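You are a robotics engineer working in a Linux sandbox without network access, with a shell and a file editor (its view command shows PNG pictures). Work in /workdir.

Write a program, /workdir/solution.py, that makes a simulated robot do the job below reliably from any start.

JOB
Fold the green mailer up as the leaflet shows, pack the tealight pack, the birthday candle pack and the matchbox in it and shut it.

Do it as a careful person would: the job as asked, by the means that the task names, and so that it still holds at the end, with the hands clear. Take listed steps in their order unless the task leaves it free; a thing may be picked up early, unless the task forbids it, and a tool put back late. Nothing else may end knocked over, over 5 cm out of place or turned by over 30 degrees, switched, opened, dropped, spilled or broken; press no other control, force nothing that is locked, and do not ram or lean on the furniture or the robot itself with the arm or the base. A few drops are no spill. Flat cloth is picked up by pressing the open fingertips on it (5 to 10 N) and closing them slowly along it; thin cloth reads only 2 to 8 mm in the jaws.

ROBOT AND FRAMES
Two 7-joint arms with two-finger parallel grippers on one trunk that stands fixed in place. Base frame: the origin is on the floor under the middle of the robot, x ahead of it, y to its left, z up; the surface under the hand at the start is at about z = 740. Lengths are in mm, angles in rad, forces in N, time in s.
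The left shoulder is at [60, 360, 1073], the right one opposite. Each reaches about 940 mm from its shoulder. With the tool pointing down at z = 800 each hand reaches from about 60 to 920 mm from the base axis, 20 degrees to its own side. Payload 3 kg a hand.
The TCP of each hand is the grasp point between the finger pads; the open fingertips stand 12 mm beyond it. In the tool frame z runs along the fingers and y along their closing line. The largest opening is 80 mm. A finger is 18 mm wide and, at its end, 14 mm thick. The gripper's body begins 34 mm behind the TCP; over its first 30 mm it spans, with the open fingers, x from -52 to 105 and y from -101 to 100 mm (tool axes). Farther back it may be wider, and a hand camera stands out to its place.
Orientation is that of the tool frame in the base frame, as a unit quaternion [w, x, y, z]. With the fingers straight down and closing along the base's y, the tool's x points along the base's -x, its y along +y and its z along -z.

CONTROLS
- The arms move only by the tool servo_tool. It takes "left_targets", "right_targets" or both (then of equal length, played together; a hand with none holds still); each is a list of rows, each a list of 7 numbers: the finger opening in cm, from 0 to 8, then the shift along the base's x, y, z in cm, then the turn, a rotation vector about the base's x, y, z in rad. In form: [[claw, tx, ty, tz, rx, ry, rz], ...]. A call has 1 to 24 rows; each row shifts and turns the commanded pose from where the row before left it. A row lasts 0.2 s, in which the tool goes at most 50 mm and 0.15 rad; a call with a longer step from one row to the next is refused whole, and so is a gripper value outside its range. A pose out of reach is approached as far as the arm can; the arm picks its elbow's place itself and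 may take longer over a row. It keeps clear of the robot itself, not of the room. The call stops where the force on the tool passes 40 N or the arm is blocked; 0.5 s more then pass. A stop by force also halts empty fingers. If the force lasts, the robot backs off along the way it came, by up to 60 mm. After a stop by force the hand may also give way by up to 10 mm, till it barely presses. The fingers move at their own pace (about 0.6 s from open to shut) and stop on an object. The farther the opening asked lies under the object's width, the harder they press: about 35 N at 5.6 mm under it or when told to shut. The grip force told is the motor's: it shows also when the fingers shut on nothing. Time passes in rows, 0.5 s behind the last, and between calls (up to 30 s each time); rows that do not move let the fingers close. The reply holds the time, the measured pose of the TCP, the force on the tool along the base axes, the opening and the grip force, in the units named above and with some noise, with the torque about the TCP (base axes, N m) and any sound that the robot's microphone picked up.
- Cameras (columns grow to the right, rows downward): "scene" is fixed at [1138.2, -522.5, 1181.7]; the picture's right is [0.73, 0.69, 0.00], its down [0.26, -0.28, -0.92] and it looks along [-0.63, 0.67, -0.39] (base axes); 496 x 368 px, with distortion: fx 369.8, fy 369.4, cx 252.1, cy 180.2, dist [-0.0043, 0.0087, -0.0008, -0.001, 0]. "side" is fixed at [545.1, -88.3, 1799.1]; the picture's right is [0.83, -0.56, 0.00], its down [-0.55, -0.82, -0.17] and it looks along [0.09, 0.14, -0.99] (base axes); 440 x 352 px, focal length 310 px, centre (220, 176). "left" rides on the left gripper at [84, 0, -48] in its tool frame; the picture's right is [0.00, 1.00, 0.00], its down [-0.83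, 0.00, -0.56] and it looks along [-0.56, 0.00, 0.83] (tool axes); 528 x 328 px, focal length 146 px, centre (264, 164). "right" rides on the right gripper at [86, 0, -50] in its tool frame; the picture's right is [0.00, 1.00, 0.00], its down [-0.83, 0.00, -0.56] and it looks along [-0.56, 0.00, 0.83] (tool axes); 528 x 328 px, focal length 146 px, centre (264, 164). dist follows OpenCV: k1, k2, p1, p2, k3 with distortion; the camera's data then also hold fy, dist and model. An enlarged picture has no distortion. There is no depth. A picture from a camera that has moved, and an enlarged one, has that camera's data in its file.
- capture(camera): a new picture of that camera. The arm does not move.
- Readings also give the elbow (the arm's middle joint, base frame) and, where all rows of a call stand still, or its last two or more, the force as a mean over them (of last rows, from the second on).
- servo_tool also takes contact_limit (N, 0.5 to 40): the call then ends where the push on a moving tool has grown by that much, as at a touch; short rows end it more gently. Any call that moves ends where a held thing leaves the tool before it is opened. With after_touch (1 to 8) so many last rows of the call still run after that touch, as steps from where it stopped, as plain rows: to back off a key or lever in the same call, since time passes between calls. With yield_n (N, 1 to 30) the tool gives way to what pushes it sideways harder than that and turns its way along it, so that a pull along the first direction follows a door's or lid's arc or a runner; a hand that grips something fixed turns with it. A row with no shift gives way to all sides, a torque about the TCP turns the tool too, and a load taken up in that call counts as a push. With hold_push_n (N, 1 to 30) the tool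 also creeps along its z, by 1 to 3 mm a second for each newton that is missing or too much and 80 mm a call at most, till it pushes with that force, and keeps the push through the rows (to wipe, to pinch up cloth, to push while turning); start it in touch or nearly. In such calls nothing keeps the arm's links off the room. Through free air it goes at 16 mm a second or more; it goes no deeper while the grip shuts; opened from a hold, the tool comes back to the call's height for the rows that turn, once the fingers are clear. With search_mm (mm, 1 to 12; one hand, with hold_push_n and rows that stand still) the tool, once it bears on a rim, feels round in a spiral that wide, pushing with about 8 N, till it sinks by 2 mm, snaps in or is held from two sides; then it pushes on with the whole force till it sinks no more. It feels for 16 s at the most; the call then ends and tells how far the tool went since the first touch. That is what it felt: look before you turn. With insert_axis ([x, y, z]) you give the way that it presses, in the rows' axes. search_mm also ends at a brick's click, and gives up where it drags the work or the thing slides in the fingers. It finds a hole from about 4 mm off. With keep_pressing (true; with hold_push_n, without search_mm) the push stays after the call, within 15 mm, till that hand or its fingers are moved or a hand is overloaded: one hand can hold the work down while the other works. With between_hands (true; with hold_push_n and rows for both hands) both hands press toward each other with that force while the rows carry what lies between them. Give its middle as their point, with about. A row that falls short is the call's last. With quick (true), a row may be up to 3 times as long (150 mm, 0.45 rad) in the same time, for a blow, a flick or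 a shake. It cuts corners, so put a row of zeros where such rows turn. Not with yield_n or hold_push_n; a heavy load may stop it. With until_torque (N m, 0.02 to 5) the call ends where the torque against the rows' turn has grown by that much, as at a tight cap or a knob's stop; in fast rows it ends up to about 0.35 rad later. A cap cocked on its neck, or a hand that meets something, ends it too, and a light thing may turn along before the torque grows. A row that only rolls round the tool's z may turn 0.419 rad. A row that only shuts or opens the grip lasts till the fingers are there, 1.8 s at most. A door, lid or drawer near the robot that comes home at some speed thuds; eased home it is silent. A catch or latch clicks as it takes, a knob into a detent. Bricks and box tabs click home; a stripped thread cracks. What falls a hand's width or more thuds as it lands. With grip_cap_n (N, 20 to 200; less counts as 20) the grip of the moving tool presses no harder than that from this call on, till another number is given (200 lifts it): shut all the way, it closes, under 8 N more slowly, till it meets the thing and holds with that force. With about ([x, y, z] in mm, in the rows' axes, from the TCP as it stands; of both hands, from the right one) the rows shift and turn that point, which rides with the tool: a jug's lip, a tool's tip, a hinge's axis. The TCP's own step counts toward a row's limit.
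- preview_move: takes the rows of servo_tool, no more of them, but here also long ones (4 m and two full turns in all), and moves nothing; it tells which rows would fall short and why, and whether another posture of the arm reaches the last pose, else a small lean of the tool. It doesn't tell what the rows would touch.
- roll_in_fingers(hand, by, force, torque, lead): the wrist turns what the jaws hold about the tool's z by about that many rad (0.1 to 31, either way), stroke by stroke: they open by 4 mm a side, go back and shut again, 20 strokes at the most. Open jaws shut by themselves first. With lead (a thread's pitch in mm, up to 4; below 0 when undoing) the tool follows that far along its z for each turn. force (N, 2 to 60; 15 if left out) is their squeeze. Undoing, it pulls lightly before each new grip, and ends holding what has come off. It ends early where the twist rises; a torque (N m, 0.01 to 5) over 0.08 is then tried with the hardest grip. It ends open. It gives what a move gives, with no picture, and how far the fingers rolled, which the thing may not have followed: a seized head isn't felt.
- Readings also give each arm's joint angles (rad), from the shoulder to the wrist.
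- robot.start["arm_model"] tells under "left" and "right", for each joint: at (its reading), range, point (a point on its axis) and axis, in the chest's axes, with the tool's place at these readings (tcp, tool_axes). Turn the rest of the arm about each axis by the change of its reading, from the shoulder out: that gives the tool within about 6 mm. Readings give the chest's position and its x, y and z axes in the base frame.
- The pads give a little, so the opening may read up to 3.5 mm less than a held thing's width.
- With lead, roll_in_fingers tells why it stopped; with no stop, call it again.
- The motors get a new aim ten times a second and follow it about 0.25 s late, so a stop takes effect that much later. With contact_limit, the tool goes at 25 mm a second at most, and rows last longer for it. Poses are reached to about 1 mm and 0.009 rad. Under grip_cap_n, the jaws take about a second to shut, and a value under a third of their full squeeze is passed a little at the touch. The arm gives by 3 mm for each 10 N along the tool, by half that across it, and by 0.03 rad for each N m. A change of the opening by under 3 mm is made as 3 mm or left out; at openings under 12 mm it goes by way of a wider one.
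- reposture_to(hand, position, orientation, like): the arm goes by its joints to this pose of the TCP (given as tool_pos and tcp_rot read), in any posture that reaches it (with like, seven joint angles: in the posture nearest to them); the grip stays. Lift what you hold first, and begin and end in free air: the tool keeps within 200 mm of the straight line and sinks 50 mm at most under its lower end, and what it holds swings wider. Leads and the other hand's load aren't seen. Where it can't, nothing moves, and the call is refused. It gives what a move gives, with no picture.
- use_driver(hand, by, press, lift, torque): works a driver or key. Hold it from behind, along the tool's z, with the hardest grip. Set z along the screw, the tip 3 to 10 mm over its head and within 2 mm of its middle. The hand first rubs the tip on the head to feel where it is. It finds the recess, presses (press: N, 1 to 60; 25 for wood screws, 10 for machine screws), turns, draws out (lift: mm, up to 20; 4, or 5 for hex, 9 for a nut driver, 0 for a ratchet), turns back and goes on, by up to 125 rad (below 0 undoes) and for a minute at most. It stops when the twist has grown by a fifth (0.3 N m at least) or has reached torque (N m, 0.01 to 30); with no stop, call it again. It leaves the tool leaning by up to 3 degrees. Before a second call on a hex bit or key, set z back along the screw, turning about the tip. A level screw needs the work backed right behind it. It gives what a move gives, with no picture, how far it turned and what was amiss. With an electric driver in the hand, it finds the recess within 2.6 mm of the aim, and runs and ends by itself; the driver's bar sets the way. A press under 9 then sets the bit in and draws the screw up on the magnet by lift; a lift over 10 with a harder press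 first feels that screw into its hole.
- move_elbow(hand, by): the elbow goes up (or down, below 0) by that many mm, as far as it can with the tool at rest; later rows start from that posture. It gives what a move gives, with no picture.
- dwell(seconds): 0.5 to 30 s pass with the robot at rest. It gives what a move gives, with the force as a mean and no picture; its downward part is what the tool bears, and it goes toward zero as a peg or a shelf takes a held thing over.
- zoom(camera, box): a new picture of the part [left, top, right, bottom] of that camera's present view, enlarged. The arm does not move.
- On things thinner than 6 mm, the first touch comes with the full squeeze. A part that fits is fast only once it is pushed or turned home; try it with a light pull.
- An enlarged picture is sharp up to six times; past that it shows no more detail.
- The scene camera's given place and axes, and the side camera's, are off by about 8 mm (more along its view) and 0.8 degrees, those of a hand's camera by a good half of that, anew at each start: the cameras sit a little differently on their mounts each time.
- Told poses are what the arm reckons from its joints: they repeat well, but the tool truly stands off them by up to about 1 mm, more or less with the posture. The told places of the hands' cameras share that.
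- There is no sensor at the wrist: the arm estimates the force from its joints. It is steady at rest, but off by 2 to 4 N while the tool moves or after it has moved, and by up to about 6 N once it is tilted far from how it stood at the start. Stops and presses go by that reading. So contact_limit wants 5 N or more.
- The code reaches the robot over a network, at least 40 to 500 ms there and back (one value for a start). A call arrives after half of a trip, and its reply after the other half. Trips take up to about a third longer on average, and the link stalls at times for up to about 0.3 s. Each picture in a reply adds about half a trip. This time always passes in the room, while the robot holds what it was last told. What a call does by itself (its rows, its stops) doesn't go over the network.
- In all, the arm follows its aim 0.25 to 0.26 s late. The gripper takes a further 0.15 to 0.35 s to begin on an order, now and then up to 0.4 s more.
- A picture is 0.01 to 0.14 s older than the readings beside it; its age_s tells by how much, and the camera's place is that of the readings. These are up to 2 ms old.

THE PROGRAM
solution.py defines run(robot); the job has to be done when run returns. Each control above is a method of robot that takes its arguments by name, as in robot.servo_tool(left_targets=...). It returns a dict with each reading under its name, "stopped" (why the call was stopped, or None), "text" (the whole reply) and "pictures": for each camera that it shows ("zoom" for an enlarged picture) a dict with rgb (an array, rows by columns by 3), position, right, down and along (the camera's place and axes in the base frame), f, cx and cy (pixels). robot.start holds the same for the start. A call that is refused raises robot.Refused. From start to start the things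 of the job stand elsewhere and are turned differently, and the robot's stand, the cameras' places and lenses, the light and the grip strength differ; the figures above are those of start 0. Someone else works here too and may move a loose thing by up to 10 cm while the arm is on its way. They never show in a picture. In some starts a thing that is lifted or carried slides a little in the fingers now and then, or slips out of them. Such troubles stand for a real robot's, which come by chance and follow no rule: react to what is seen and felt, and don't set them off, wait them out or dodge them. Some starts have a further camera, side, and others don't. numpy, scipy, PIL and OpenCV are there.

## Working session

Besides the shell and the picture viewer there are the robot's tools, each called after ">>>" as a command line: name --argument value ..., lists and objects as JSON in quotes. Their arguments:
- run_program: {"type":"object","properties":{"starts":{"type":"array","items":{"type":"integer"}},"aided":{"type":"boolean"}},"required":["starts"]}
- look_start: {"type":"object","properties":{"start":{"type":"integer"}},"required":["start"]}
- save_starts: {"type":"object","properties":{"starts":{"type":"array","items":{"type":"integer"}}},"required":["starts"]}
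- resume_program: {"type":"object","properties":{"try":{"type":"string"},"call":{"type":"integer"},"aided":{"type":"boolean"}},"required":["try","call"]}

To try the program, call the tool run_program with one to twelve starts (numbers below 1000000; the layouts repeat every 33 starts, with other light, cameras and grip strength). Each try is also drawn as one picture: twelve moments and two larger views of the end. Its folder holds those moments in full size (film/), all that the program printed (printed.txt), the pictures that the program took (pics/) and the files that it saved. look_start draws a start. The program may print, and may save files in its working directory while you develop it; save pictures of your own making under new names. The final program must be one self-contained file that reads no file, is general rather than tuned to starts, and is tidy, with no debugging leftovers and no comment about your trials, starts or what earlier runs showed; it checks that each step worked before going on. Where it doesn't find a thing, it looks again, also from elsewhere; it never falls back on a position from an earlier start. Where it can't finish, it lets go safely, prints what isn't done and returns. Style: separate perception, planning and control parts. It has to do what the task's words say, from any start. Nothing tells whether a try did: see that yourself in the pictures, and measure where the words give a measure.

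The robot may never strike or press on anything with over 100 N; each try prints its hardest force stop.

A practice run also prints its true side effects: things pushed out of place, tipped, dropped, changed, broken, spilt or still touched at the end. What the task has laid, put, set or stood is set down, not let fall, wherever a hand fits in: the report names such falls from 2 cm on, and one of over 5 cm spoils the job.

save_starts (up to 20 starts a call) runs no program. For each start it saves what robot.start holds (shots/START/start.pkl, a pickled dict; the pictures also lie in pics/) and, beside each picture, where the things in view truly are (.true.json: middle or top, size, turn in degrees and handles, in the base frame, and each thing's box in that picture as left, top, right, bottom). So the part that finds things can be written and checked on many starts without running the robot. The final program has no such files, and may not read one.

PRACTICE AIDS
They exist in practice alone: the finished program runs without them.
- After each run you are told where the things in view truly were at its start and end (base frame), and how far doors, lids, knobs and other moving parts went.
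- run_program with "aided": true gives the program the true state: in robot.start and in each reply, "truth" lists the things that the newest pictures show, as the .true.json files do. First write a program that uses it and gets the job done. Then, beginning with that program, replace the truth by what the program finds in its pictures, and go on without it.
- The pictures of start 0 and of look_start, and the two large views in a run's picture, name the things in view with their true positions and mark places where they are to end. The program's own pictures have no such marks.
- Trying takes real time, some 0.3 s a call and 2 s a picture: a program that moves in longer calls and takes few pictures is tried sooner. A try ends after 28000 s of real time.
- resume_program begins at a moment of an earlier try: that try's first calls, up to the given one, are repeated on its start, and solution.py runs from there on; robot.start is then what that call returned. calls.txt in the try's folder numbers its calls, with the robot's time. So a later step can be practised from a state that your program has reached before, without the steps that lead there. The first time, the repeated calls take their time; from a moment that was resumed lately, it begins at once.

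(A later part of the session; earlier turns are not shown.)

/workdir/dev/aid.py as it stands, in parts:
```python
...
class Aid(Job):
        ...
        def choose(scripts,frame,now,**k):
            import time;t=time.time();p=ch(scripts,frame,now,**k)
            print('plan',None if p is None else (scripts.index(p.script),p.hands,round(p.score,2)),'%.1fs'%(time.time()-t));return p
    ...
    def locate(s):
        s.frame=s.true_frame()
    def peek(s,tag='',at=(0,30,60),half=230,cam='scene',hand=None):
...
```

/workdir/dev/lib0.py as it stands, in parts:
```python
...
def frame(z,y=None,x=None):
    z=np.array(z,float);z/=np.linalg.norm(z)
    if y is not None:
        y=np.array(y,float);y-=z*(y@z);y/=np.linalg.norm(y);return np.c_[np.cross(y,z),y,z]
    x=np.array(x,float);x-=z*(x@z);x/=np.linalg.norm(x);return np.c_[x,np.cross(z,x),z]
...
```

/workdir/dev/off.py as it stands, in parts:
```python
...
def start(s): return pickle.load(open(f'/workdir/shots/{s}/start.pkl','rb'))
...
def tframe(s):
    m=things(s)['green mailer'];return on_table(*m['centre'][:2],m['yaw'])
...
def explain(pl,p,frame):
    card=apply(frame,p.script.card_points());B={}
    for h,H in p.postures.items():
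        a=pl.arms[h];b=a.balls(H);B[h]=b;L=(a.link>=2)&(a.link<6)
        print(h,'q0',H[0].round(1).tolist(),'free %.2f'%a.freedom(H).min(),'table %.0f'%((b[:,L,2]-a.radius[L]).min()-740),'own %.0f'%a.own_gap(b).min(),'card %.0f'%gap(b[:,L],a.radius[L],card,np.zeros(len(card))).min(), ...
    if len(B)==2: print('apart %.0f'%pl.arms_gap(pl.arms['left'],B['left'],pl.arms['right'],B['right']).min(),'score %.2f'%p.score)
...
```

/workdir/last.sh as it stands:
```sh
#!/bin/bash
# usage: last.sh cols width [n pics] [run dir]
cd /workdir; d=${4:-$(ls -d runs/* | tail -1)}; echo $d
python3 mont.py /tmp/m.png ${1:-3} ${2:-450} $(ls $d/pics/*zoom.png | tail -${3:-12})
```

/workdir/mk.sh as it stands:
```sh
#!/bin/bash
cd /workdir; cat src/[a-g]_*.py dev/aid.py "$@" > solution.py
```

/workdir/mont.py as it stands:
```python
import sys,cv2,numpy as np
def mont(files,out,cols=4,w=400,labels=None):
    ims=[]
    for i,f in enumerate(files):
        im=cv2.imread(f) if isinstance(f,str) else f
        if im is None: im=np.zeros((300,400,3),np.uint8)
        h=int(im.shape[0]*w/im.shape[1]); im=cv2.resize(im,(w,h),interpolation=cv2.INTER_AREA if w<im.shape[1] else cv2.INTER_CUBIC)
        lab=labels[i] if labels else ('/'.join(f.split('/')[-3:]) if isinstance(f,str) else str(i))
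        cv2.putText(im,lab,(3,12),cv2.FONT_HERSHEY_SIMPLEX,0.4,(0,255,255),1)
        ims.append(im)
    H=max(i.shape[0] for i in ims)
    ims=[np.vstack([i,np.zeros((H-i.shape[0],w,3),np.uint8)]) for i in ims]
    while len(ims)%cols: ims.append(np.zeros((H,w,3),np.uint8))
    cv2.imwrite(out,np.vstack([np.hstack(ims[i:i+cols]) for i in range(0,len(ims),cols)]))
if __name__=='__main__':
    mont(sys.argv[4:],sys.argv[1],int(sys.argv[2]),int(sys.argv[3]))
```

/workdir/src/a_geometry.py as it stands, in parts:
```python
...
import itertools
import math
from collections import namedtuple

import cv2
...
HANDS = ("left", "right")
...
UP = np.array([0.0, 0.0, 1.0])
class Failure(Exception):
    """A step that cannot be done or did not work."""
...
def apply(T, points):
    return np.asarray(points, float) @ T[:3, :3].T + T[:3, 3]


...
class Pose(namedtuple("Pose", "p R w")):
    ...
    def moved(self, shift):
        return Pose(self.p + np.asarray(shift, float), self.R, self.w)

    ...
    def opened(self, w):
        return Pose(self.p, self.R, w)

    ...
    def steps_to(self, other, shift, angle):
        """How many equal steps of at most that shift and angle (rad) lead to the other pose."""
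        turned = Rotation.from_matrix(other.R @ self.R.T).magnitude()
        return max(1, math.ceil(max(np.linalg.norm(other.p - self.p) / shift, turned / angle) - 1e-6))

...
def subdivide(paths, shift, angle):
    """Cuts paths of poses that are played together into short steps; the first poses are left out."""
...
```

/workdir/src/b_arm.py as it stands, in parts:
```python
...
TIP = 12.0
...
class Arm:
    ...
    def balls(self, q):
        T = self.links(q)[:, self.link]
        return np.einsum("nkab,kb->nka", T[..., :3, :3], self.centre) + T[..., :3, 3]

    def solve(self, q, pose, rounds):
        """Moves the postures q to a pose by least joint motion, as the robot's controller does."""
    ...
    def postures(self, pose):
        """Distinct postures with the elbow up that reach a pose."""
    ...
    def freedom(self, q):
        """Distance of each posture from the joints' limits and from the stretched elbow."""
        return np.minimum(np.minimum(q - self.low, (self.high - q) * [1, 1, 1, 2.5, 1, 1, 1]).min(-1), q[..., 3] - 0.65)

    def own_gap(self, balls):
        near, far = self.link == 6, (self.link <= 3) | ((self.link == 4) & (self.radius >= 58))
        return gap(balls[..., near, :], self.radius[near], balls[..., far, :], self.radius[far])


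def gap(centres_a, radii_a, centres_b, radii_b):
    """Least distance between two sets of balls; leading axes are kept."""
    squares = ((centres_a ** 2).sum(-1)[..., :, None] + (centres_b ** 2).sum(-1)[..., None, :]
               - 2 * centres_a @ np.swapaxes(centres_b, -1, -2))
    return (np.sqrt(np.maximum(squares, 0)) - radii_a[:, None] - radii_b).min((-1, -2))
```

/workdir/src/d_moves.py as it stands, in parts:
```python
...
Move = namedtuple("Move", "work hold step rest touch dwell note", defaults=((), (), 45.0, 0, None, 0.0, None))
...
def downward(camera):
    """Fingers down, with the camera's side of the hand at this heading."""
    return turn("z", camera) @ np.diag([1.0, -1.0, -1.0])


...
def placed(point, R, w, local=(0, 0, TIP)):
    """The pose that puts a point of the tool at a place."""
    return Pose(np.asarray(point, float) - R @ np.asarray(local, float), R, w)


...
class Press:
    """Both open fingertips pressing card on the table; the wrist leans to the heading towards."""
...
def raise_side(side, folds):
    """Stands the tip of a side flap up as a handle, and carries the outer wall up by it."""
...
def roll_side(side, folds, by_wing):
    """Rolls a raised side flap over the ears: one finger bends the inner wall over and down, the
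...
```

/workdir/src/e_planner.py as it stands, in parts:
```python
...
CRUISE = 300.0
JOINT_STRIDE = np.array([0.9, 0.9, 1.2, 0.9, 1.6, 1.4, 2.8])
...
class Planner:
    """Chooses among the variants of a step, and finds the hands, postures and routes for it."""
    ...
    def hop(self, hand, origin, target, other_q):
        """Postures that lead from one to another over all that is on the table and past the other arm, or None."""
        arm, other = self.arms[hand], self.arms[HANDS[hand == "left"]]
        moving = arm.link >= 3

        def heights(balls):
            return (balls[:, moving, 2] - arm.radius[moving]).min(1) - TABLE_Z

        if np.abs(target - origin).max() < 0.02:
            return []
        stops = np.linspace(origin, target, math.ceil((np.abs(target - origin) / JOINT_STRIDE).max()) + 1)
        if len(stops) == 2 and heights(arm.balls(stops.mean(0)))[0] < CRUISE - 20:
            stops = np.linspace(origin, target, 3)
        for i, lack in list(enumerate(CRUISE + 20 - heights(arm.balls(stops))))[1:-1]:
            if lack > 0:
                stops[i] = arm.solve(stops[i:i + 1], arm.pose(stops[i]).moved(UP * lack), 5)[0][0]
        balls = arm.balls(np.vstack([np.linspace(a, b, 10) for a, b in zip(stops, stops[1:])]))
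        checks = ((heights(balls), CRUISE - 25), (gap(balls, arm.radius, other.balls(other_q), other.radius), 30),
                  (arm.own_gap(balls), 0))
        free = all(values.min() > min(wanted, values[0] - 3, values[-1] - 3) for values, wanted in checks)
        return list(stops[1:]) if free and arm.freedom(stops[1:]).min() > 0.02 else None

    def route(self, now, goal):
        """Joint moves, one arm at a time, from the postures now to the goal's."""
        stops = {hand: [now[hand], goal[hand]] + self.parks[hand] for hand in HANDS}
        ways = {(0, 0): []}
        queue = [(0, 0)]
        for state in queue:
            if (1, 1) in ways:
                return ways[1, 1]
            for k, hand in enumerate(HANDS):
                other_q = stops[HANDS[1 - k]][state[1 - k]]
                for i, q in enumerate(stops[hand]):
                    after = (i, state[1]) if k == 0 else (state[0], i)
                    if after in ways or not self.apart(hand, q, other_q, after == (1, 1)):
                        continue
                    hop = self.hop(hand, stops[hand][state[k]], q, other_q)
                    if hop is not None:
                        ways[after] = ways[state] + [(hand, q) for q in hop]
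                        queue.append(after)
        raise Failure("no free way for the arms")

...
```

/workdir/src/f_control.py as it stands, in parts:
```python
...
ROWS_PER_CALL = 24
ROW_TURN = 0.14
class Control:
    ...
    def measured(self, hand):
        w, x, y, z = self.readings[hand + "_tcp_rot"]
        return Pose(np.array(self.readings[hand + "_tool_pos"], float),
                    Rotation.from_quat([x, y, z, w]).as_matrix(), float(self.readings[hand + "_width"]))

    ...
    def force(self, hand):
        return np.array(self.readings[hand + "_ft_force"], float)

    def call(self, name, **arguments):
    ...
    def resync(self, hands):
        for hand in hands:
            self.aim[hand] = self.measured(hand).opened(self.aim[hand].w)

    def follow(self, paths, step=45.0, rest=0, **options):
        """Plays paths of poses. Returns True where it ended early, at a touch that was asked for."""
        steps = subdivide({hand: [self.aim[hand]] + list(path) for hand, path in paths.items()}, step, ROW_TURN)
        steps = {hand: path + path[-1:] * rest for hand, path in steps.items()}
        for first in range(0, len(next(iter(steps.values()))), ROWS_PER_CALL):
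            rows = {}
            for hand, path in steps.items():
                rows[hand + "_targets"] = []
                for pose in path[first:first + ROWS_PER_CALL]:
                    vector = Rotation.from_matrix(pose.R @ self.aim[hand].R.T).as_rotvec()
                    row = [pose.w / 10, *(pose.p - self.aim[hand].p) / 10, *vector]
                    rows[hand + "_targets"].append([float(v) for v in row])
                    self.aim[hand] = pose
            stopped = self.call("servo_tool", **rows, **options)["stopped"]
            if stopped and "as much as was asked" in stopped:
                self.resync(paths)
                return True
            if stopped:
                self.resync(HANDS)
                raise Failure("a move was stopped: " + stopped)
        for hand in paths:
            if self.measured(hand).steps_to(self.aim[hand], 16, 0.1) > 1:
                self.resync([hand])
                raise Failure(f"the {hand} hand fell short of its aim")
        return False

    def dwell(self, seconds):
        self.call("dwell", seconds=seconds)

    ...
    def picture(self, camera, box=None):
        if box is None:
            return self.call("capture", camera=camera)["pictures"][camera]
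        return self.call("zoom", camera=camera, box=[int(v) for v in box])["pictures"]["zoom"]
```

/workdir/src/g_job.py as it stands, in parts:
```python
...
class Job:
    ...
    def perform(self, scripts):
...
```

View /tmp/m.png

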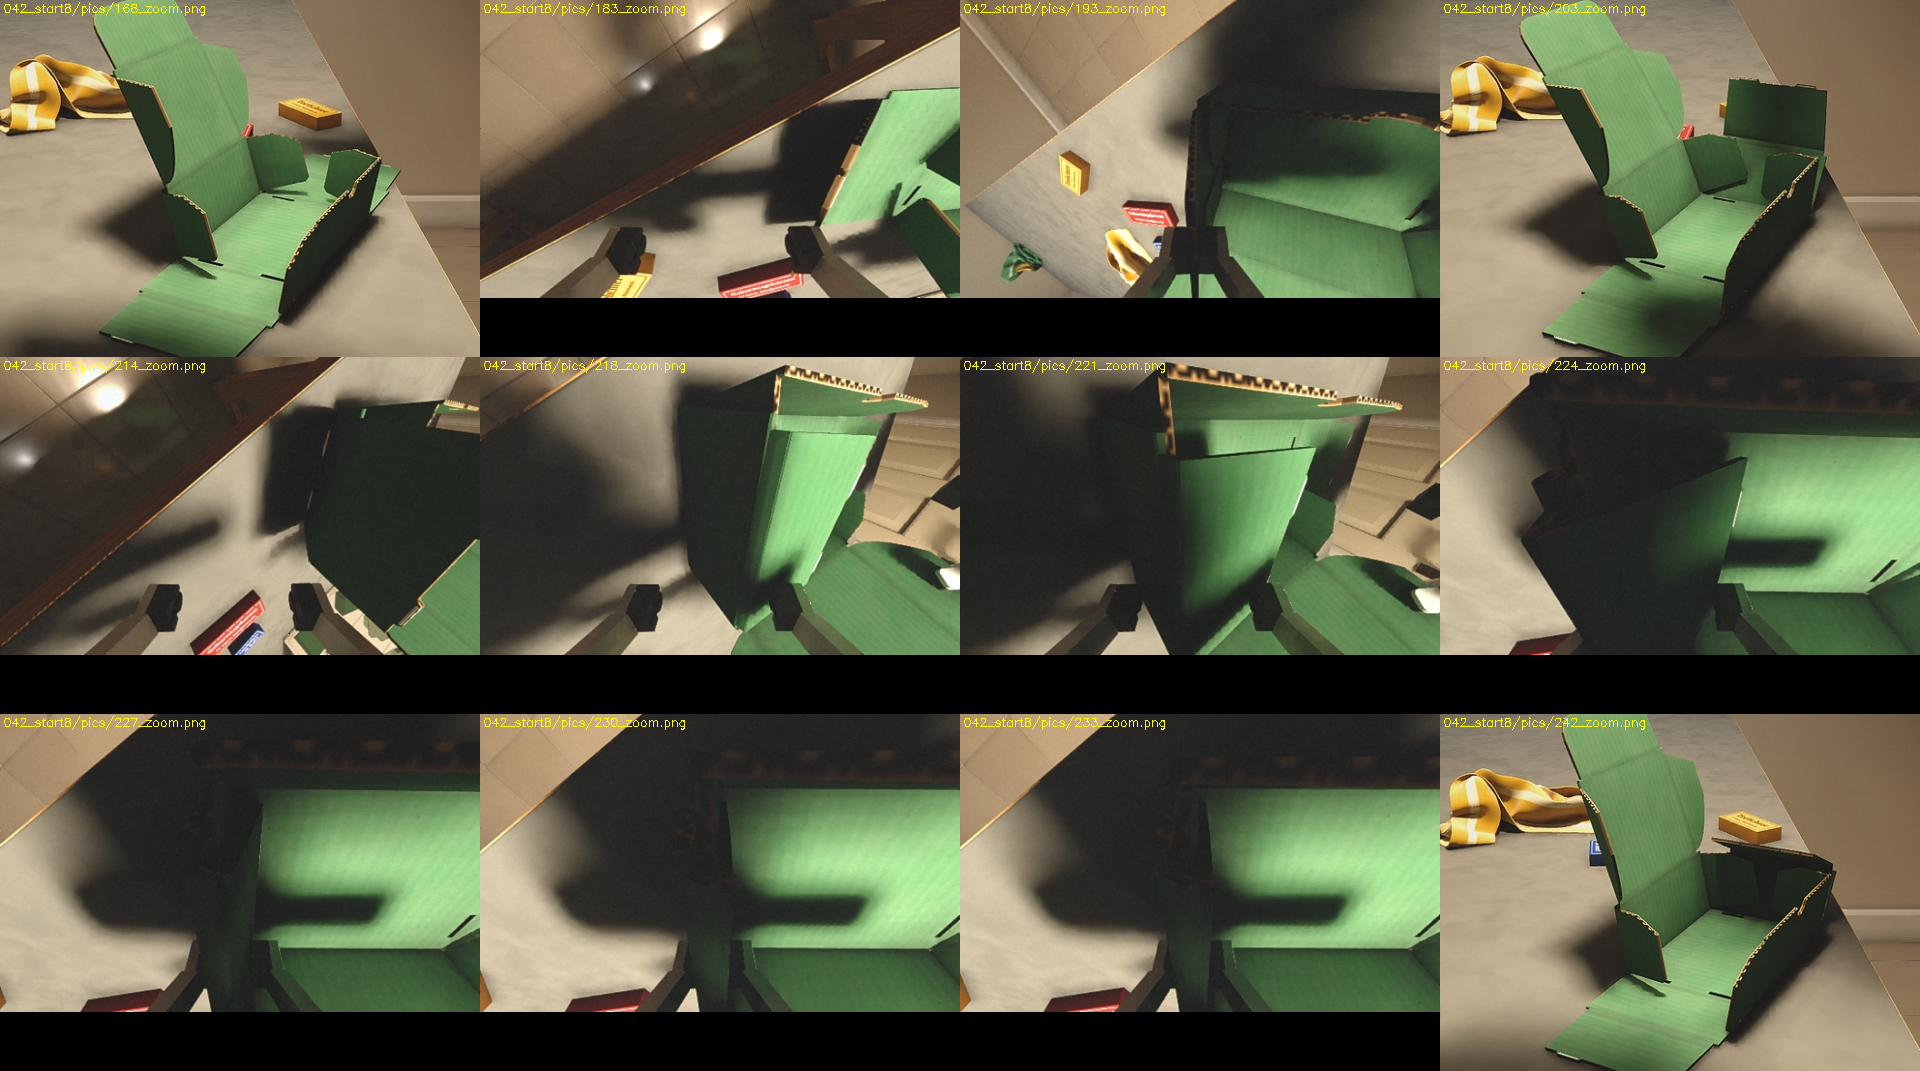

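```bash
cd /workdir && sed -n 183,200p runs/042_start8/calls.txt; cat > dev/x5.py <<'E'
def main(j):
    j.locate();c=j.control;P=c.aim['right'].opened(14);c.aim['left']=c.aim['left'].opened(0)
    def show(t):
        c.picture('right',[164,100,364,250]);print(t,apply(np.linalg.inv(j.frame),c.measured('right').p),{k:j.tfolds.get(k) for k in('outer+','top+','inner+','front','back')},j.frame[:3,:3].T@c.force('right'),c.readings['right_width'])
    show('start')
    for d in(3,6,9,12,14):
        c.follow({'right':[P.moved(-UP*d)]},step=1.5,rest=2);show(d)
    c.follow({'right':[P.moved(-UP*14+j.frame[:3,0]*2).opened(0)]},step=1.5,rest=4);show('shut')
    c.follow({'right':[P.moved(-UP*14+j.frame[:3,0]*2).opened(24)]},rest=4);show('open')
    c.follow({'right':[P.moved(UP*60).opened(24)]},step=10);j.peek('up')
E
./mk.sh dev/x5.py
```

```text
183 364.7 s servo_tool
184 364.9 s zoom
185 365.3 s capture
186 368.3 s servo_tool
187 368.6 s zoom
188 368.9 s capture
189 372.1 s servo_tool
190 372.4 s zoom
191 372.8 s capture
192 374.7 s servo_tool
193 374.9 s zoom
194 375.3 s capture
195 377.4 s servo_tool
196 377.6 s zoom
197 378.0 s capture
198 379.7 s servo_tool
199 381.3 s servo_tool
200 382.3 s servo_tool
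```

>>> resume_program --try "042_start8" --call 189 --aided true

```text
start 8: the program ran to its end; ended at 378 s after 9 calls; force stops 0; side effects: parcel left dust is still touched; parcel right side is still touched; parcel right inner is still touched; picture: runs/043_start8/film.png
truly, at the start (base frame, mm): green mailer middle [536.0, 137.0, 741.0], turned -71.0 degrees; tealight pack middle [744.0, -168.0, 749.0], turned 167.0 degrees; green mailer inside top [540.0, 139.0, 743.0], turned -71.0 degrees; birthday candle pack middle [743.0, -15.0, 748.0], turned 124.0 degrees; matchbox middle [812.0, 34.0, 748.0], turned 137.0 degrees; green mailer left back ear middle [586.0, 272.0, 741.0], turned to 0.0 degrees (shut 90.0, open 0.0); green mailer left wall top middle [486.0, 286.0, 741.0], turned to 0.0 degrees (shut 90.0, open 0.0); green mailer left outer wall middle [498.0, 252.0, 741.0], turned to -0.0 degrees (shut 90.0, open 0.0); green mailer left inner wall middle [475.0, 319.0, 741.0], turned to 0.0 degrees (shut 90.0, open 0.0); green mailer left lid wing middle [676.0, 292.0, 741.0], turned to 0.0 degrees (shut 90.0, open 0.0); green mailer back wall middle [623.0, 167.0, 741.0], turned to -0.0 degrees (shut 90.0, open 0.0); green mailer right inner wall middle [598.0, -45.0, 741.0], turned to 0.0 degrees (shut 90.0, open 0.0); green mailer left front ear middle [415.0, 214.0, 741.0], turned to -0.0 degrees (shut 90.0, open 0.0); green mailer right wall top middle [587.0, -11.0, 741.0], turned to 0.0 degrees (shut 90.0, open 0.0); green mailer lid middle [708.0, 196.0, 741.0], turned to -0.0 degrees (shut 90.0, open 0.0); green mailer right outer wall middle [575.0, 23.0, 741.0], turned to -0.0 degrees (shut 90.0, open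 0.0)
truly, at the end (base frame, mm): green mailer middle [527.0, 132.0, 742.0], turned -74.0 degrees; tealight pack middle [744.0, -168.0, 749.0], turned 167.0 degrees; green mailer inside top [531.0, 133.0, 743.0], turned -74.0 degrees; birthday candle pack middle [743.0, -15.0, 748.0], turned 124.0 degrees; matchbox middle [812.0, 34.0, 748.0], turned 137.0 degrees; green mailer right inner wall middle [548.0, 57.0, 779.0], turned to 121.2 degrees (shut 90.0, open 0.0); green mailer right outer wall middle [551.0, 48.0, 774.0], turned to 90.4 degrees (shut 90.0, open 0.0); green mailer right back ear middle [586.0, 61.0, 776.0], turned to 89.9 degrees (shut 90.0, open 0.0); green mailer left lid wing middle [571.0, 248.0, 864.0], turned to 25.5 degrees (shut 90.0, open 0.0); green mailer right wall top middle [550.0, 50.0, 809.0], turned to 51.3 degrees (shut 90.0, open 0.0); green mailer right front ear middle [514.0, 40.0, 776.0], turned to 89.9 degrees (shut 90.0, open 0.0); green mailer back wall middle [588.0, 150.0, 774.0], turned to 82.0 degrees (shut 90.0, open 0.0); green mailer right lid wing middle [637.0, 59.0, 861.0], turned to -1.5 degrees (shut 90.0, open 0.0); green mailer left back ear middle [538.0, 234.0, 776.0], turned to 67.9 degrees (shut 90.0, open 0.0); green mailer lid middle [608.0, 156.0, 861.0], turned to -8.5 degrees (shut 90.0, open 0.0); green mailer front wall middle [465.0, 115.0, 773.0], turned to 81.1 degrees (shut 90.0, open 0.0)
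truly, parts that move: green mailer left back ear turns from 90 (shut) to 0 (open) degrees: 0 at the start, 0 to 68 on the way, 67.9 at the end; green mailer left wall top turns from 90 (shut) to 0 (open) degrees: 0 at the start, -0.2 to 0 on the way, -0.2 at the end; green mailer left outer wall turns from 90 (shut) to 0 (open) degrees: -0 at the start, -0 to 1.2 on the way, 1.1 at the end; green mailer left inner wall turns from 90 (shut) to 0 (open) degrees: 0 at the start, 0 to 0.2 on the way, 0.2 at the end; green mailer left lid wing turns from 90 (shut) to 0 (open) degrees: 0 at the start, 0 to 62.6 on the way, 25.5 at the end; green mailer back wall turns from 90 (shut) to 0 (open) degrees: -0 at the start, -0 to 82.7 on the way, 82 at the end; green mailer right inner wall turns from 90 (shut) to 0 (open) degrees: 0 at the start, 0 to 130.4 on the way, 121.2 at the end; green mailer left front ear turns from 90 (shut) to 0 (open) degrees: -0 at the start, -0.8 to -0 on the way, -0.8 at the end
start [81.9 17.3 42.1] {'outer+': 90.4, 'top+': 47.6, 'inner+': 122.6, 'front': 80.5, 'back': 82.0} [-2.8 -1.1  2.8] 15.5
3 [82.6 17.4 41. ] {'outer+': 90.4, 'top+': 50.3, 'inner+': 121.6, 'front': 80.8, 'back': 82.0} [-0.6 -3.5  6.5] 14.1
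STOP stopped in row 1 (right hand): the held thing left the tool; the commanded pose is now the measured 
FAILURE a move was stopped: stopped in row 1 (right hand): the held thing left the tool; the commanded pose is now the measured one
#9 failed | inner+=121 outer+=90 be+=90 wing-=26 top+=51 fe+=90 back=82 wing+=-2 be-=68 lid=-8 front=81 | box [0.2 0.  2. ] 0 0 | l[-1.2  1.9  0.6] r[-1.6 -1.8  1.9] w 2.8 13.9
```

```bash
cd /workdir && ./last.sh 3 480 9
```

```text
runs/043_start8
```

View /tmp/m.png

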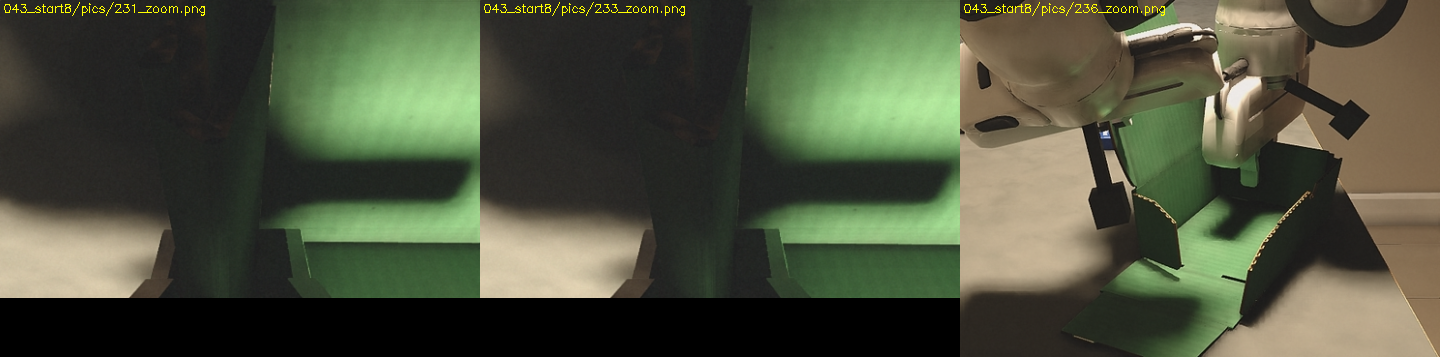

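```bash
cd /workdir && python3 - <<'E'
s=open('src/f_control.py').read()
a=s.index('    def follow(');b=s.index('    def dwell(')
s=s[:a]+'''    def follow(self, paths, step=45.0, rest=0, carrying=False, **options):
        """Plays paths of poses. Returns True where it ended early, at a touch that was asked for."""
        steps = subdivide({hand: [self.aim[hand]] + list(path) for hand, path in paths.items()}, step, ROW_TURN)
        steps = {hand: path + path[-1:] * rest for hand, path in steps.items()}
        interruptions = 0
        while any(steps.values()):
            rows = {hand + "_targets": self.rows(hand, path[:ROWS_PER_CALL]) for hand, path in steps.items()}
            stopped = self.call("servo_tool", **rows, **options)["stopped"]
            if not stopped:
                steps = {hand: path[ROWS_PER_CALL:] for hand, path in steps.items()}
                continue
            if "as much as was asked" in stopped:
                self.resync(paths)
                return True
            aims = dict(self.aim)
            self.resync(HANDS)
            interruptions += 1
            if carrying or "left the tool" not in stopped or interruptions > 4:
                raise Failure("a move was stopped: " + stopped)
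            # Card that springs from between the fingers is no loss: both hands take up their aims again.
            row = re.search(r"row (\\d+)", stopped)
            done = int(row.group(1)) - 1 if row else 0
            remaining = {hand: steps[hand][done:] if hand in steps else [aims[hand]] for hand in HANDS}
            steps = subdivide({hand: [self.aim[hand]] + path for hand, path in remaining.items()}, step, ROW_TURN)
        for hand in paths:
            if self.measured(hand).steps_to(self.aim[hand], 16, 0.1) > 1:
                self.resync([hand])
                raise Failure(f"the {hand} hand fell short of its aim")
        return False

    def rows(self, hand, poses):
        rows = []
        for pose in poses:
            vector = Rotation.from_matrix(pose.R @ self.aim[hand].R.T).as_rotvec()
            rows.append([float(v) for v in (pose.w / 10, *(pose.p - self.aim[hand].p) / 10, *vector)])
            self.aim[hand] = pose
        return rows

'''+s[b:]
open('src/f_control.py','w').write(s)
s=open('src/a_geometry.py').read().replace("import math\n","import math\nimport re\n")
open('src/a_geometry.py','w').write(s)
E
./mk.sh dev/x5.py
```

```text
(no output)
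```

>>> resume_program --try "042_start8" --call 189 --aided true

```text
start 8: the program ran to its end; ended at 394 s after 22 calls; force stops 0; side effects: parcel left dust is still touched; picture: runs/044_start8/film.png
truly, at the start (base frame, mm): green mailer middle [536.0, 137.0, 741.0], turned -71.0 degrees; tealight pack middle [744.0, -168.0, 749.0], turned 167.0 degrees; green mailer inside top [540.0, 139.0, 743.0], turned -71.0 degrees; birthday candle pack middle [743.0, -15.0, 748.0], turned 124.0 degrees; matchbox middle [812.0, 34.0, 748.0], turned 137.0 degrees; green mailer left back ear middle [586.0, 272.0, 741.0], turned to 0.0 degrees (shut 90.0, open 0.0); green mailer left wall top middle [486.0, 286.0, 741.0], turned to 0.0 degrees (shut 90.0, open 0.0); green mailer left outer wall middle [498.0, 252.0, 741.0], turned to -0.0 degrees (shut 90.0, open 0.0); green mailer left inner wall middle [475.0, 319.0, 741.0], turned to 0.0 degrees (shut 90.0, open 0.0); green mailer left lid wing middle [676.0, 292.0, 741.0], turned to 0.0 degrees (shut 90.0, open 0.0); green mailer back wall middle [623.0, 167.0, 741.0], turned to -0.0 degrees (shut 90.0, open 0.0); green mailer right inner wall middle [598.0, -45.0, 741.0], turned to 0.0 degrees (shut 90.0, open 0.0); green mailer left front ear middle [415.0, 214.0, 741.0], turned to -0.0 degrees (shut 90.0, open 0.0); green mailer right wall top middle [587.0, -11.0, 741.0], turned to 0.0 degrees (shut 90.0, open 0.0); green mailer lid middle [708.0, 196.0, 741.0], turned to -0.0 degrees (shut 90.0, open 0.0); green mailer right outer wall middle [575.0, 23.0, 741.0], turned to -0.0 degrees (shut 90.0, open 0.0)
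truly, at the end (base frame, mm): green mailer middle [526.0, 134.0, 742.0], turned -76.0 degrees; tealight pack middle [744.0, -168.0, 749.0], turned 167.0 degrees; green mailer inside top [530.0, 135.0, 744.0], turned -76.0 degrees; birthday candle pack middle [743.0, -15.0, 748.0], turned 124.0 degrees; matchbox middle [812.0, 34.0, 748.0], turned 137.0 degrees; green mailer left lid wing middle [572.0, 248.0, 865.0], turned to 27.4 degrees (shut 90.0, open 0.0); green mailer right inner wall middle [551.0, 36.0, 813.0], turned to 73.0 degrees (shut 90.0, open 0.0); green mailer right back ear middle [584.0, 57.0, 777.0], turned to 80.8 degrees (shut 90.0, open 0.0); green mailer right wall top middle [558.0, 8.0, 797.0], turned to 32.4 degrees (shut 90.0, open 0.0); green mailer right lid wing middle [632.0, 58.0, 863.0], turned to -1.5 degrees (shut 90.0, open 0.0); green mailer right outer wall middle [553.0, 28.0, 768.0], turned to 50.3 degrees (shut 90.0, open 0.0); green mailer right front ear middle [512.0, 38.0, 778.0], turned to 80.2 degrees (shut 90.0, open 0.0); green mailer lid middle [606.0, 155.0, 862.0], turned to -9.0 degrees (shut 90.0, open 0.0); green mailer left back ear middle [540.0, 235.0, 775.0], turned to 67.8 degrees (shut 90.0, open 0.0); green mailer back wall middle [587.0, 150.0, 775.0], turned to 82.7 degrees (shut 90.0, open 0.0); green mailer tuck flap middle [632.0, 163.0, 944.0], turned to -4.3 degrees (shut 90.0, open 0.0)
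truly, parts that move: green mailer left back ear turns from 90 (shut) to 0 (open) degrees: 0 at the start, 0 to 67.9 on the way, 67.8 at the end; green mailer left wall top turns from 90 (shut) to 0 (open) degrees: 0 at the start, 0 to 0 on the way, 0 at the end; green mailer left outer wall turns from 90 (shut) to 0 (open) degrees: -0 at the start, -0 to -0 on the way, -0 at the end; green mailer left inner wall turns from 90 (shut) to 0 (open) degrees: 0 at the start, 0 to 0 on the way, 0 at the end; green mailer left lid wing turns from 90 (shut) to 0 (open) degrees: 0 at the start, 0 to 27.4 on the way, 27.4 at the end; green mailer back wall turns from 90 (shut) to 0 (open) degrees: -0 at the start, -0 to 82.7 on the way, 82.7 at the end; green mailer right inner wall turns from 90 (shut) to 0 (open) degrees: 0 at the start, 0 to 123.2 on the way, 73 at the end; green mailer left front ear turns from 90 (shut) to 0 (open) degrees: -0 at the start, -0 to -0 on the way, -0 at the end
start [81.9 17.3 42.1] {'outer+': 90.4, 'top+': 47.6, 'inner+': 122.6, 'front': 80.5, 'back': 82.0} [-2.8 -1.1  2.8] 15.5
3 [82.6 17.4 41. ] {'outer+': 90.4, 'top+': 50.3, 'inner+': 121.6, 'front': 80.8, 'back': 82.0} [-0.6 -3.5  6.5] 14.1
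STOP stopped in row 1 (right hand): the held thing left the tool; the commanded pose is now the measured 
6 [82.1 18.6 37.7] {'outer+': 90.4, 'top+': 51.9, 'inner+': 120.9, 'front': 81.2, 'back': 82.0} [ 1.  -2.6  5.7] 14.0
9 [82.1 18.7 37.5] {'outer+': 90.3, 'top+': 52.1, 'inner+': 120.8, 'front': 81.4, 'back': 82.0} [ 0.5 -2.   8.7] 13.9
12 [82.1 18.9 37.3] {'outer+': 90.3, 'top+': 53.0, 'inner+': 120.1, 'front': 81.6, 'back': 82.0} [ 1.8 -5.  14.6] 14.0
14 [81.9 19.2 37.2] {'outer+': 90.3, 'top+': 54.1, 'inner+': 119.0, 'front': 81.7, 'back': 82.2} [ 2.6 -7.2 18.7] 14.1
shut [83.6 19.9 36.6] {'outer+': 90.4, 'top+': 59.2, 'inner+': 120.4, 'front': 81.9, 'back': 82.5} [ 1.2 -3.3 16.5] 9.0
open [84.3 19.9 37.5] {'outer+': 89.8, 'top+': 52.2, 'inner+': 116.0, 'front': 82.0, 'back': 82.5} [-2.8  0.1  1.9] 23.9
#22 up | inner+=73 outer+=50 be+=81 wing-=27 top+=32 fe+=80 back=83 wing+=-2 be-=68 lid=-9 front=82? tuck=-4 | box [-2.  -0.4  2. ] -2 1 | l[1.4 1.6 1.5] r[-2.8 -1.6 -0.3] w 2.8 23.9
```

```bash
cd /workdir && cat > dev/x5.py <<'E'
def main(j):
    j.handview=True;j.locate()
    global FrontGrip
    FrontGrip=lambda *a:Press(-75,0,180,38)
    f={'front':0}
    j.perform(raise_side('+',f));j.locate()
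    sc=roll_side('+',f,False)
    def astride(z,w,x=90.3): return placed((x,0,z),downward(270),w,(0,-w/2,TIP))
    for s in sc:
        i=[m.note for m in s.moves].index('closing')
        s.moves[i+1:i+3]=[Move(work=[astride(z,14)],step=1.5,rest=2,note='z%d'%z) for z in(25,22,19,16)]+[Move(work=[astride(16,10).opened(0)],rest=4,note='shut')]
    j.perform(sc);j.peek('done')
E
./mk.sh dev/x5.py
```

```text
(no output)
```

>>> run_program --starts '[8]' --aided true

```text
start 8: the program ran to its end; ended at 3 s after 5 calls; force stops 0; side effects: none; picture: runs/045_start8/film.png
truly, at the start (base frame, mm): green mailer middle [536.0, 137.0, 741.0], turned -71.0 degrees; tealight pack middle [744.0, -168.0, 749.0], turned 167.0 degrees; green mailer inside top [540.0, 139.0, 743.0], turned -71.0 degrees; birthday candle pack middle [743.0, -15.0, 748.0], turned 124.0 degrees; matchbox middle [812.0, 34.0, 748.0], turned 137.0 degrees; green mailer left back ear middle [586.0, 272.0, 741.0], turned to 0.0 degrees (shut 90.0, open 0.0); green mailer left wall top middle [486.0, 286.0, 741.0], turned to 0.0 degrees (shut 90.0, open 0.0); green mailer left outer wall middle [498.0, 252.0, 741.0], turned to -0.0 degrees (shut 90.0, open 0.0); green mailer left inner wall middle [475.0, 319.0, 741.0], turned to 0.0 degrees (shut 90.0, open 0.0); green mailer left lid wing middle [676.0, 292.0, 741.0], turned to 0.0 degrees (shut 90.0, open 0.0); green mailer back wall middle [623.0, 167.0, 741.0], turned to -0.0 degrees (shut 90.0, open 0.0); green mailer right inner wall middle [598.0, -45.0, 741.0], turned to 0.0 degrees (shut 90.0, open 0.0); green mailer left front ear middle [415.0, 214.0, 741.0], turned to -0.0 degrees (shut 90.0, open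 0.0); green mailer right wall top middle [587.0, -11.0, 741.0], turned to 0.0 degrees (shut 90.0, open 0.0); green mailer lid middle [708.0, 196.0, 741.0], turned to -0.0 degrees (shut 90.0, open 0.0); green mailer right outer wall middle [575.0, 23.0, 741.0], turned to -0.0 degrees (shut 90.0, open 0.0)
truly, at the end (base frame, mm): green mailer middle [536.0, 137.0, 741.0], turned -71.0 degrees; tealight pack middle [744.0, -168.0, 749.0], turned 167.0 degrees; green mailer inside top [540.0, 139.0, 743.0], turned -71.0 degrees; birthday candle pack middle [743.0, -15.0, 748.0], turned 124.0 degrees; matchbox middle [812.0, 34.0, 748.0], turned 137.0 degrees; green mailer left back ear middle [586.0, 272.0, 741.0], turned to 0.0 degrees (shut 90.0, open 0.0); green mailer left wall top middle [486.0, 286.0, 741.0], turned to 0.0 degrees (shut 90.0, open 0.0); green mailer left outer wall middle [498.0, 252.0, 741.0], turned to -0.0 degrees (shut 90.0, open 0.0); green mailer left inner wall middle [475.0, 319.0, 741.0], turned to 0.0 degrees (shut 90.0, open 0.0); green mailer left lid wing middle [676.0, 292.0, 741.0], turned to 0.0 degrees (shut 90.0, open 0.0); green mailer back wall middle [623.0, 167.0, 741.0], turned to -0.0 degrees (shut 90.0, open 0.0); green mailer right inner wall middle [598.0, -45.0, 741.0], turned to 0.0 degrees (shut 90.0, open 0.0); green mailer left front ear middle [415.0, 214.0, 741.0], turned to -0.0 degrees (shut 90.0, open 0.0); green mailer right wall top middle [587.0, -11.0, 741.0], turned to 0.0 degrees (shut 90.0, open 0.0); green mailer lid middle [708.0, 196.0, 741.0], turned to -0.0 degrees (shut 90.0, open 0.0); green mailer right outer wall middle [575.0, 23.0, 741.0], turned to -0.0 degrees (shut 90.0, open 0.0)
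truly, parts that move: green mailer left back ear turns from 90 (shut) to 0 (open) degrees: 0 at the start, 0 to 0 on the way, 0 at the end; green mailer left wall top turns from 90 (shut) to 0 (open) degrees: 0 at the start, 0 to 0 on the way, 0 at the end; green mailer left outer wall turns from 90 (shut) to 0 (open) degrees: -0 at the start, -0 to -0 on the way, -0 at the end; green mailer left inner wall turns from 90 (shut) to 0 (open) degrees: 0 at the start, 0 to 0 on the way, 0 at the end; green mailer left lid wing turns from 90 (shut) to 0 (open) degrees: 0 at the start, 0 to 0 on the way, 0 at the end; green mailer back wall turns from 90 (shut) to 0 (open) degrees: -0 at the start, -0 to -0 on the way, -0 at the end; green mailer right inner wall turns from 90 (shut) to 0 (open) degrees: 0 at the start, 0 to 0 on the way, 0 at the end; green mailer left front ear turns from 90 (shut) to 0 (open) degrees: -0 at the start, -0 to -0 on the way, -0 at the end
plan (0, {'work': 'right', 'hold': 'left'}, 0.66) 0.9s
FAILURE no free way for the arms
#5 failed |  | box [ 0.1 -0.4  1. ] 0 0 | l[0. 0. 0.] r[0. 0. 0.] w 79.9 79.9
```

```bash
cd /workdir && ./last.sh 4 480 12
```

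```text
runs/045_start8
```

View /tmp/m.png

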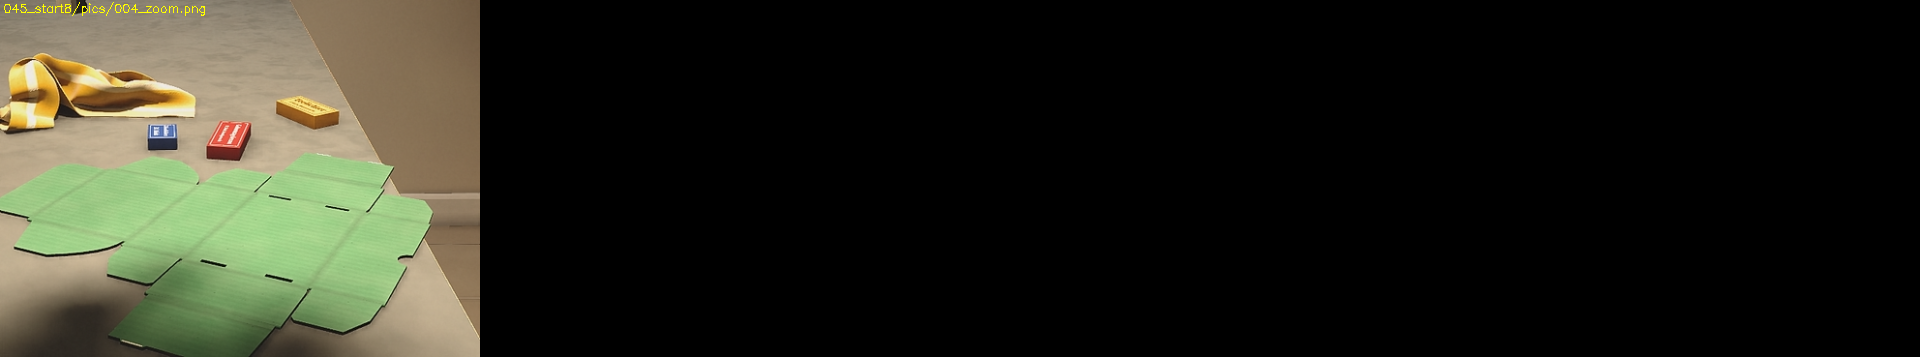

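```bash
cd /workdir && cat > /tmp/t.py <<'E'
exec(open('/workdir/dev/off.py').read())
FrontGrip=lambda *a:Press(-75,0,180,38)
st=start(8);pl=Planner(st);now={h:np.array(st[h+'_joint angles']) for h in HANDS}
p=pl.choose(raise_side('+',{'front':0}),tframe(8),now);explain(pl,p,tframe(8))
goal={h:p.postures[h][0] for h in HANDS}
print(now)
for h in HANDS:
  o=HANDS[h=='left']
  for i,a in enumerate([now[h]]+pl.parks[h]):
    print(h,i,[pl.hop(h,a,goal[h],q) is not None for q in [now[o],goal[o]]+pl.parks[o]])
E
python3 /tmp/t.py
```

```text
right q0 [0.1, 0.2, 0.3, 1.9, -0.1, 1.1, 0.1] free 0.94 table 163 own 161 card 104 speed 0.16
left q0 [-2.0, 0.5, 2.2, 2.6, 0.3, 0.5, 1.9] free 0.21 table 114 own 121 card 75 speed 0.35
apart 28 score 0.66
{'left': array([ 0.1, -0.1,  0. ,  2.3,  0. ,  0.9,  0.1]), 'right': array([ 0.3,  0.1,  0.1,  2.1, -0. ,  0.9,  0.3])}
left 0 [False, False, False, False, False]
left 1 [False, False, False, False, False]
left 2 [False, False, False, False, False]
left 3 [False, False, False, False, False]
right 0 [True, True, True, True, True]
right 1 [True, True, True, True, True]
right 2 [True, True, True, True, True]
right 3 [True, True, True, True, True]
```

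```bash
cd /workdir && cat >> /tmp/t.py <<'E'
a=pl.arms['left'];Q=np.linspace(now['left'],goal['left'],13);B=a.balls(Q);m=a.link>=3
print((B[:,m,2]-a.radius[m]).min(1)-740,a.own_gap(B),a.freedom(Q).round(2).tolist())
print([a.link[m][i] for i in (B[:,m,2]-a.radius[m]).argmin(1)])
E
python3 /tmp/t.py | tail -2
```

```text
[253.8 222.7 194.  169.9 152.3 142.7 141.9 150.3 167.4 192.6 224.3 260.8 300. ] [170.4 169.8 169.3 168.6 167.9 167.2 166.4 165.5 164.6 163.6 162.5 161.4 160.3] [1.43, 1.4, 1.37, 1.34, 1.31, 1.24, 1.09, 0.94, 0.8, 0.65, 0.5, 0.36, 0.21]
[np.int64(6), np.int64(6), np.int64(6), np.int64(6), np.int64(6), np.int64(6), np.int64(6), np.int64(6), np.int64(6), np.int64(6), np.int64(6), np.int64(6), np.int64(6)]
```

```bash
cd /workdir && python3 - <<'E'
s=open('src/e_planner.py').read()
a=s.index('        stops = np.linspace(origin, target, math.ceil');b=s.index('    def route(')
s=s[:a]+'''        fewest = math.ceil((np.abs(target - origin) / JOINT_STRIDE).max()) + 1
        for count in (fewest, fewest + 1, fewest + 4):
            stops = np.linspace(origin, target, count)
            for i, lack in list(enumerate(CRUISE + 20 - heights(arm.balls(stops))))[1:-1]:
                if lack > 0:
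                    stops[i] = arm.solve(stops[i:i + 1], arm.pose(stops[i]).moved(UP * lack), 5)[0][0]
            balls = arm.balls(np.vstack([np.linspace(a, b, 8) for a, b in zip(stops, stops[1:])]))
            checks = ((heights(balls), CRUISE - 25), (arm.own_gap(balls), 0),
                      (gap(balls, arm.radius, other.balls(other_q), other.radius), 30))
            free = [values.min() > min(wanted, values[0] - 3, values[-1] - 3) for values, wanted in checks]
            if free[0]:
                return list(stops[1:]) if all(free) and arm.freedom(stops[1:]).min() > 0.02 else None
        return None

'''+s[b:]
open('src/e_planner.py','w').write(s)
E
python3 /tmp/t.py | sed -n 5,9p; ./mk.sh dev/x5.py
```

```text
left 0 [False, False, False, False, False]
left 1 [False, False, False, False, False]
left 2 [False, False, False, False, False]
left 3 [False, False, False, False, False]
right 0 [True, True, True, True, True]
```

>>> run_program --starts '[8]' --aided true

```text
start 8: the program ran to its end; ended at 3 s after 5 calls; force stops 0; side effects: none; picture: runs/046_start8/film.png
truly, at the start (base frame, mm): green mailer middle [536.0, 137.0, 741.0], turned -71.0 degrees; tealight pack middle [744.0, -168.0, 749.0], turned 167.0 degrees; green mailer inside top [540.0, 139.0, 743.0], turned -71.0 degrees; birthday candle pack middle [743.0, -15.0, 748.0], turned 124.0 degrees; matchbox middle [812.0, 34.0, 748.0], turned 137.0 degrees; green mailer left back ear middle [586.0, 272.0, 741.0], turned to 0.0 degrees (shut 90.0, open 0.0); green mailer left wall top middle [486.0, 286.0, 741.0], turned to 0.0 degrees (shut 90.0, open 0.0); green mailer left outer wall middle [498.0, 252.0, 741.0], turned to -0.0 degrees (shut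 90.0, open 0.0); green mailer left inner wall middle [475.0, 319.0, 741.0], turned to 0.0 degrees (shut 90.0, open 0.0); green mailer left lid wing middle [676.0, 292.0, 741.0], turned to 0.0 degrees (shut 90.0, open 0.0); green mailer back wall middle [623.0, 167.0, 741.0], turned to -0.0 degrees (shut 90.0, open 0.0); green mailer right inner wall middle [598.0, -45.0, 741.0], turned to 0.0 degrees (shut 90.0, open 0.0); green mailer left front ear middle [415.0, 214.0, 741.0], turned to -0.0 degrees (shut 90.0, open 0.0); green mailer right wall top middle [587.0, -11.0, 741.0], turned to 0.0 degrees (shut 90.0, open 0.0); green mailer lid middle [708.0, 196.0, 741.0], turned to -0.0 degrees (shut 90.0, open 0.0); green mailer right outer wall middle [575.0, 23.0, 741.0], turned to -0.0 degrees (shut 90.0, open 0.0)
truly, at the end (base frame, mm): green mailer middle [536.0, 137.0, 741.0], turned -71.0 degrees; tealight pack middle [744.0, -168.0, 749.0], turned 167.0 degrees; green mailer inside top [540.0, 139.0, 743.0], turned -71.0 degrees; birthday candle pack middle [743.0, -15.0, 748.0], turned 124.0 degrees; matchbox middle [812.0, 34.0, 748.0], turned 137.0 degrees; green mailer left back ear middle [586.0, 272.0, 741.0], turned to 0.0 degrees (shut 90.0, open 0.0); green mailer left wall top middle [486.0, 286.0, 741.0], turned to 0.0 degrees (shut 90.0, open 0.0); green mailer left outer wall middle [498.0, 252.0, 741.0], turned to -0.0 degrees (shut 90.0, open 0.0); green mailer left inner wall middle [475.0, 319.0, 741.0], turned to 0.0 degrees (shut 90.0, open 0.0); green mailer left lid wing middle [676.0, 292.0, 741.0], turned to 0.0 degrees (shut 90.0, open 0.0); green mailer back wall middle [623.0, 167.0, 741.0], turned to -0.0 degrees (shut 90.0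, open 0.0); green mailer right inner wall middle [598.0, -45.0, 741.0], turned to 0.0 degrees (shut 90.0, open 0.0); green mailer left front ear middle [415.0, 214.0, 741.0], turned to -0.0 degrees (shut 90.0, open 0.0); green mailer right wall top middle [587.0, -11.0, 741.0], turned to 0.0 degrees (shut 90.0, open 0.0); green mailer lid middle [708.0, 196.0, 741.0], turned to -0.0 degrees (shut 90.0, open 0.0); green mailer right outer wall middle [575.0, 23.0, 741.0], turned to -0.0 degrees (shut 90.0, open 0.0)
truly, parts that move: green mailer left back ear turns from 90 (shut) to 0 (open) degrees: 0 at the start, 0 to 0 on the way, 0 at the end; green mailer left wall top turns from 90 (shut) to 0 (open) degrees: 0 at the start, 0 to 0 on the way, 0 at the end; green mailer left outer wall turns from 90 (shut) to 0 (open) degrees: -0 at the start, -0 to -0 on the way, -0 at the end; green mailer left inner wall turns from 90 (shut) to 0 (open) degrees: 0 at the start, 0 to 0 on the way, 0 at the end; green mailer left lid wing turns from 90 (shut) to 0 (open) degrees: 0 at the start, 0 to 0 on the way, 0 at the end; green mailer back wall turns from 90 (shut) to 0 (open) degrees: -0 at the start, -0 to -0 on the way, -0 at the end; green mailer right inner wall turns from 90 (shut) to 0 (open) degrees: 0 at the start, 0 to 0 on the way, 0 at the end; green mailer left front ear turns from 90 (shut) to 0 (open) degrees: -0 at the start, -0 to -0 on the way, -0 at the end
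plan (0, {'work': 'right', 'hold': 'left'}, 0.66) 1.1s
FAILURE no free way for the arms
#5 failed |  | box [ 0.1 -0.4  1. ] 0 0 | l[0. 0. 0.] r[0. 0. 0.] w 79.9 79.9
```

```bash
cd /workdir && ./last.sh 4 480 12
```

```text
runs/046_start8
```

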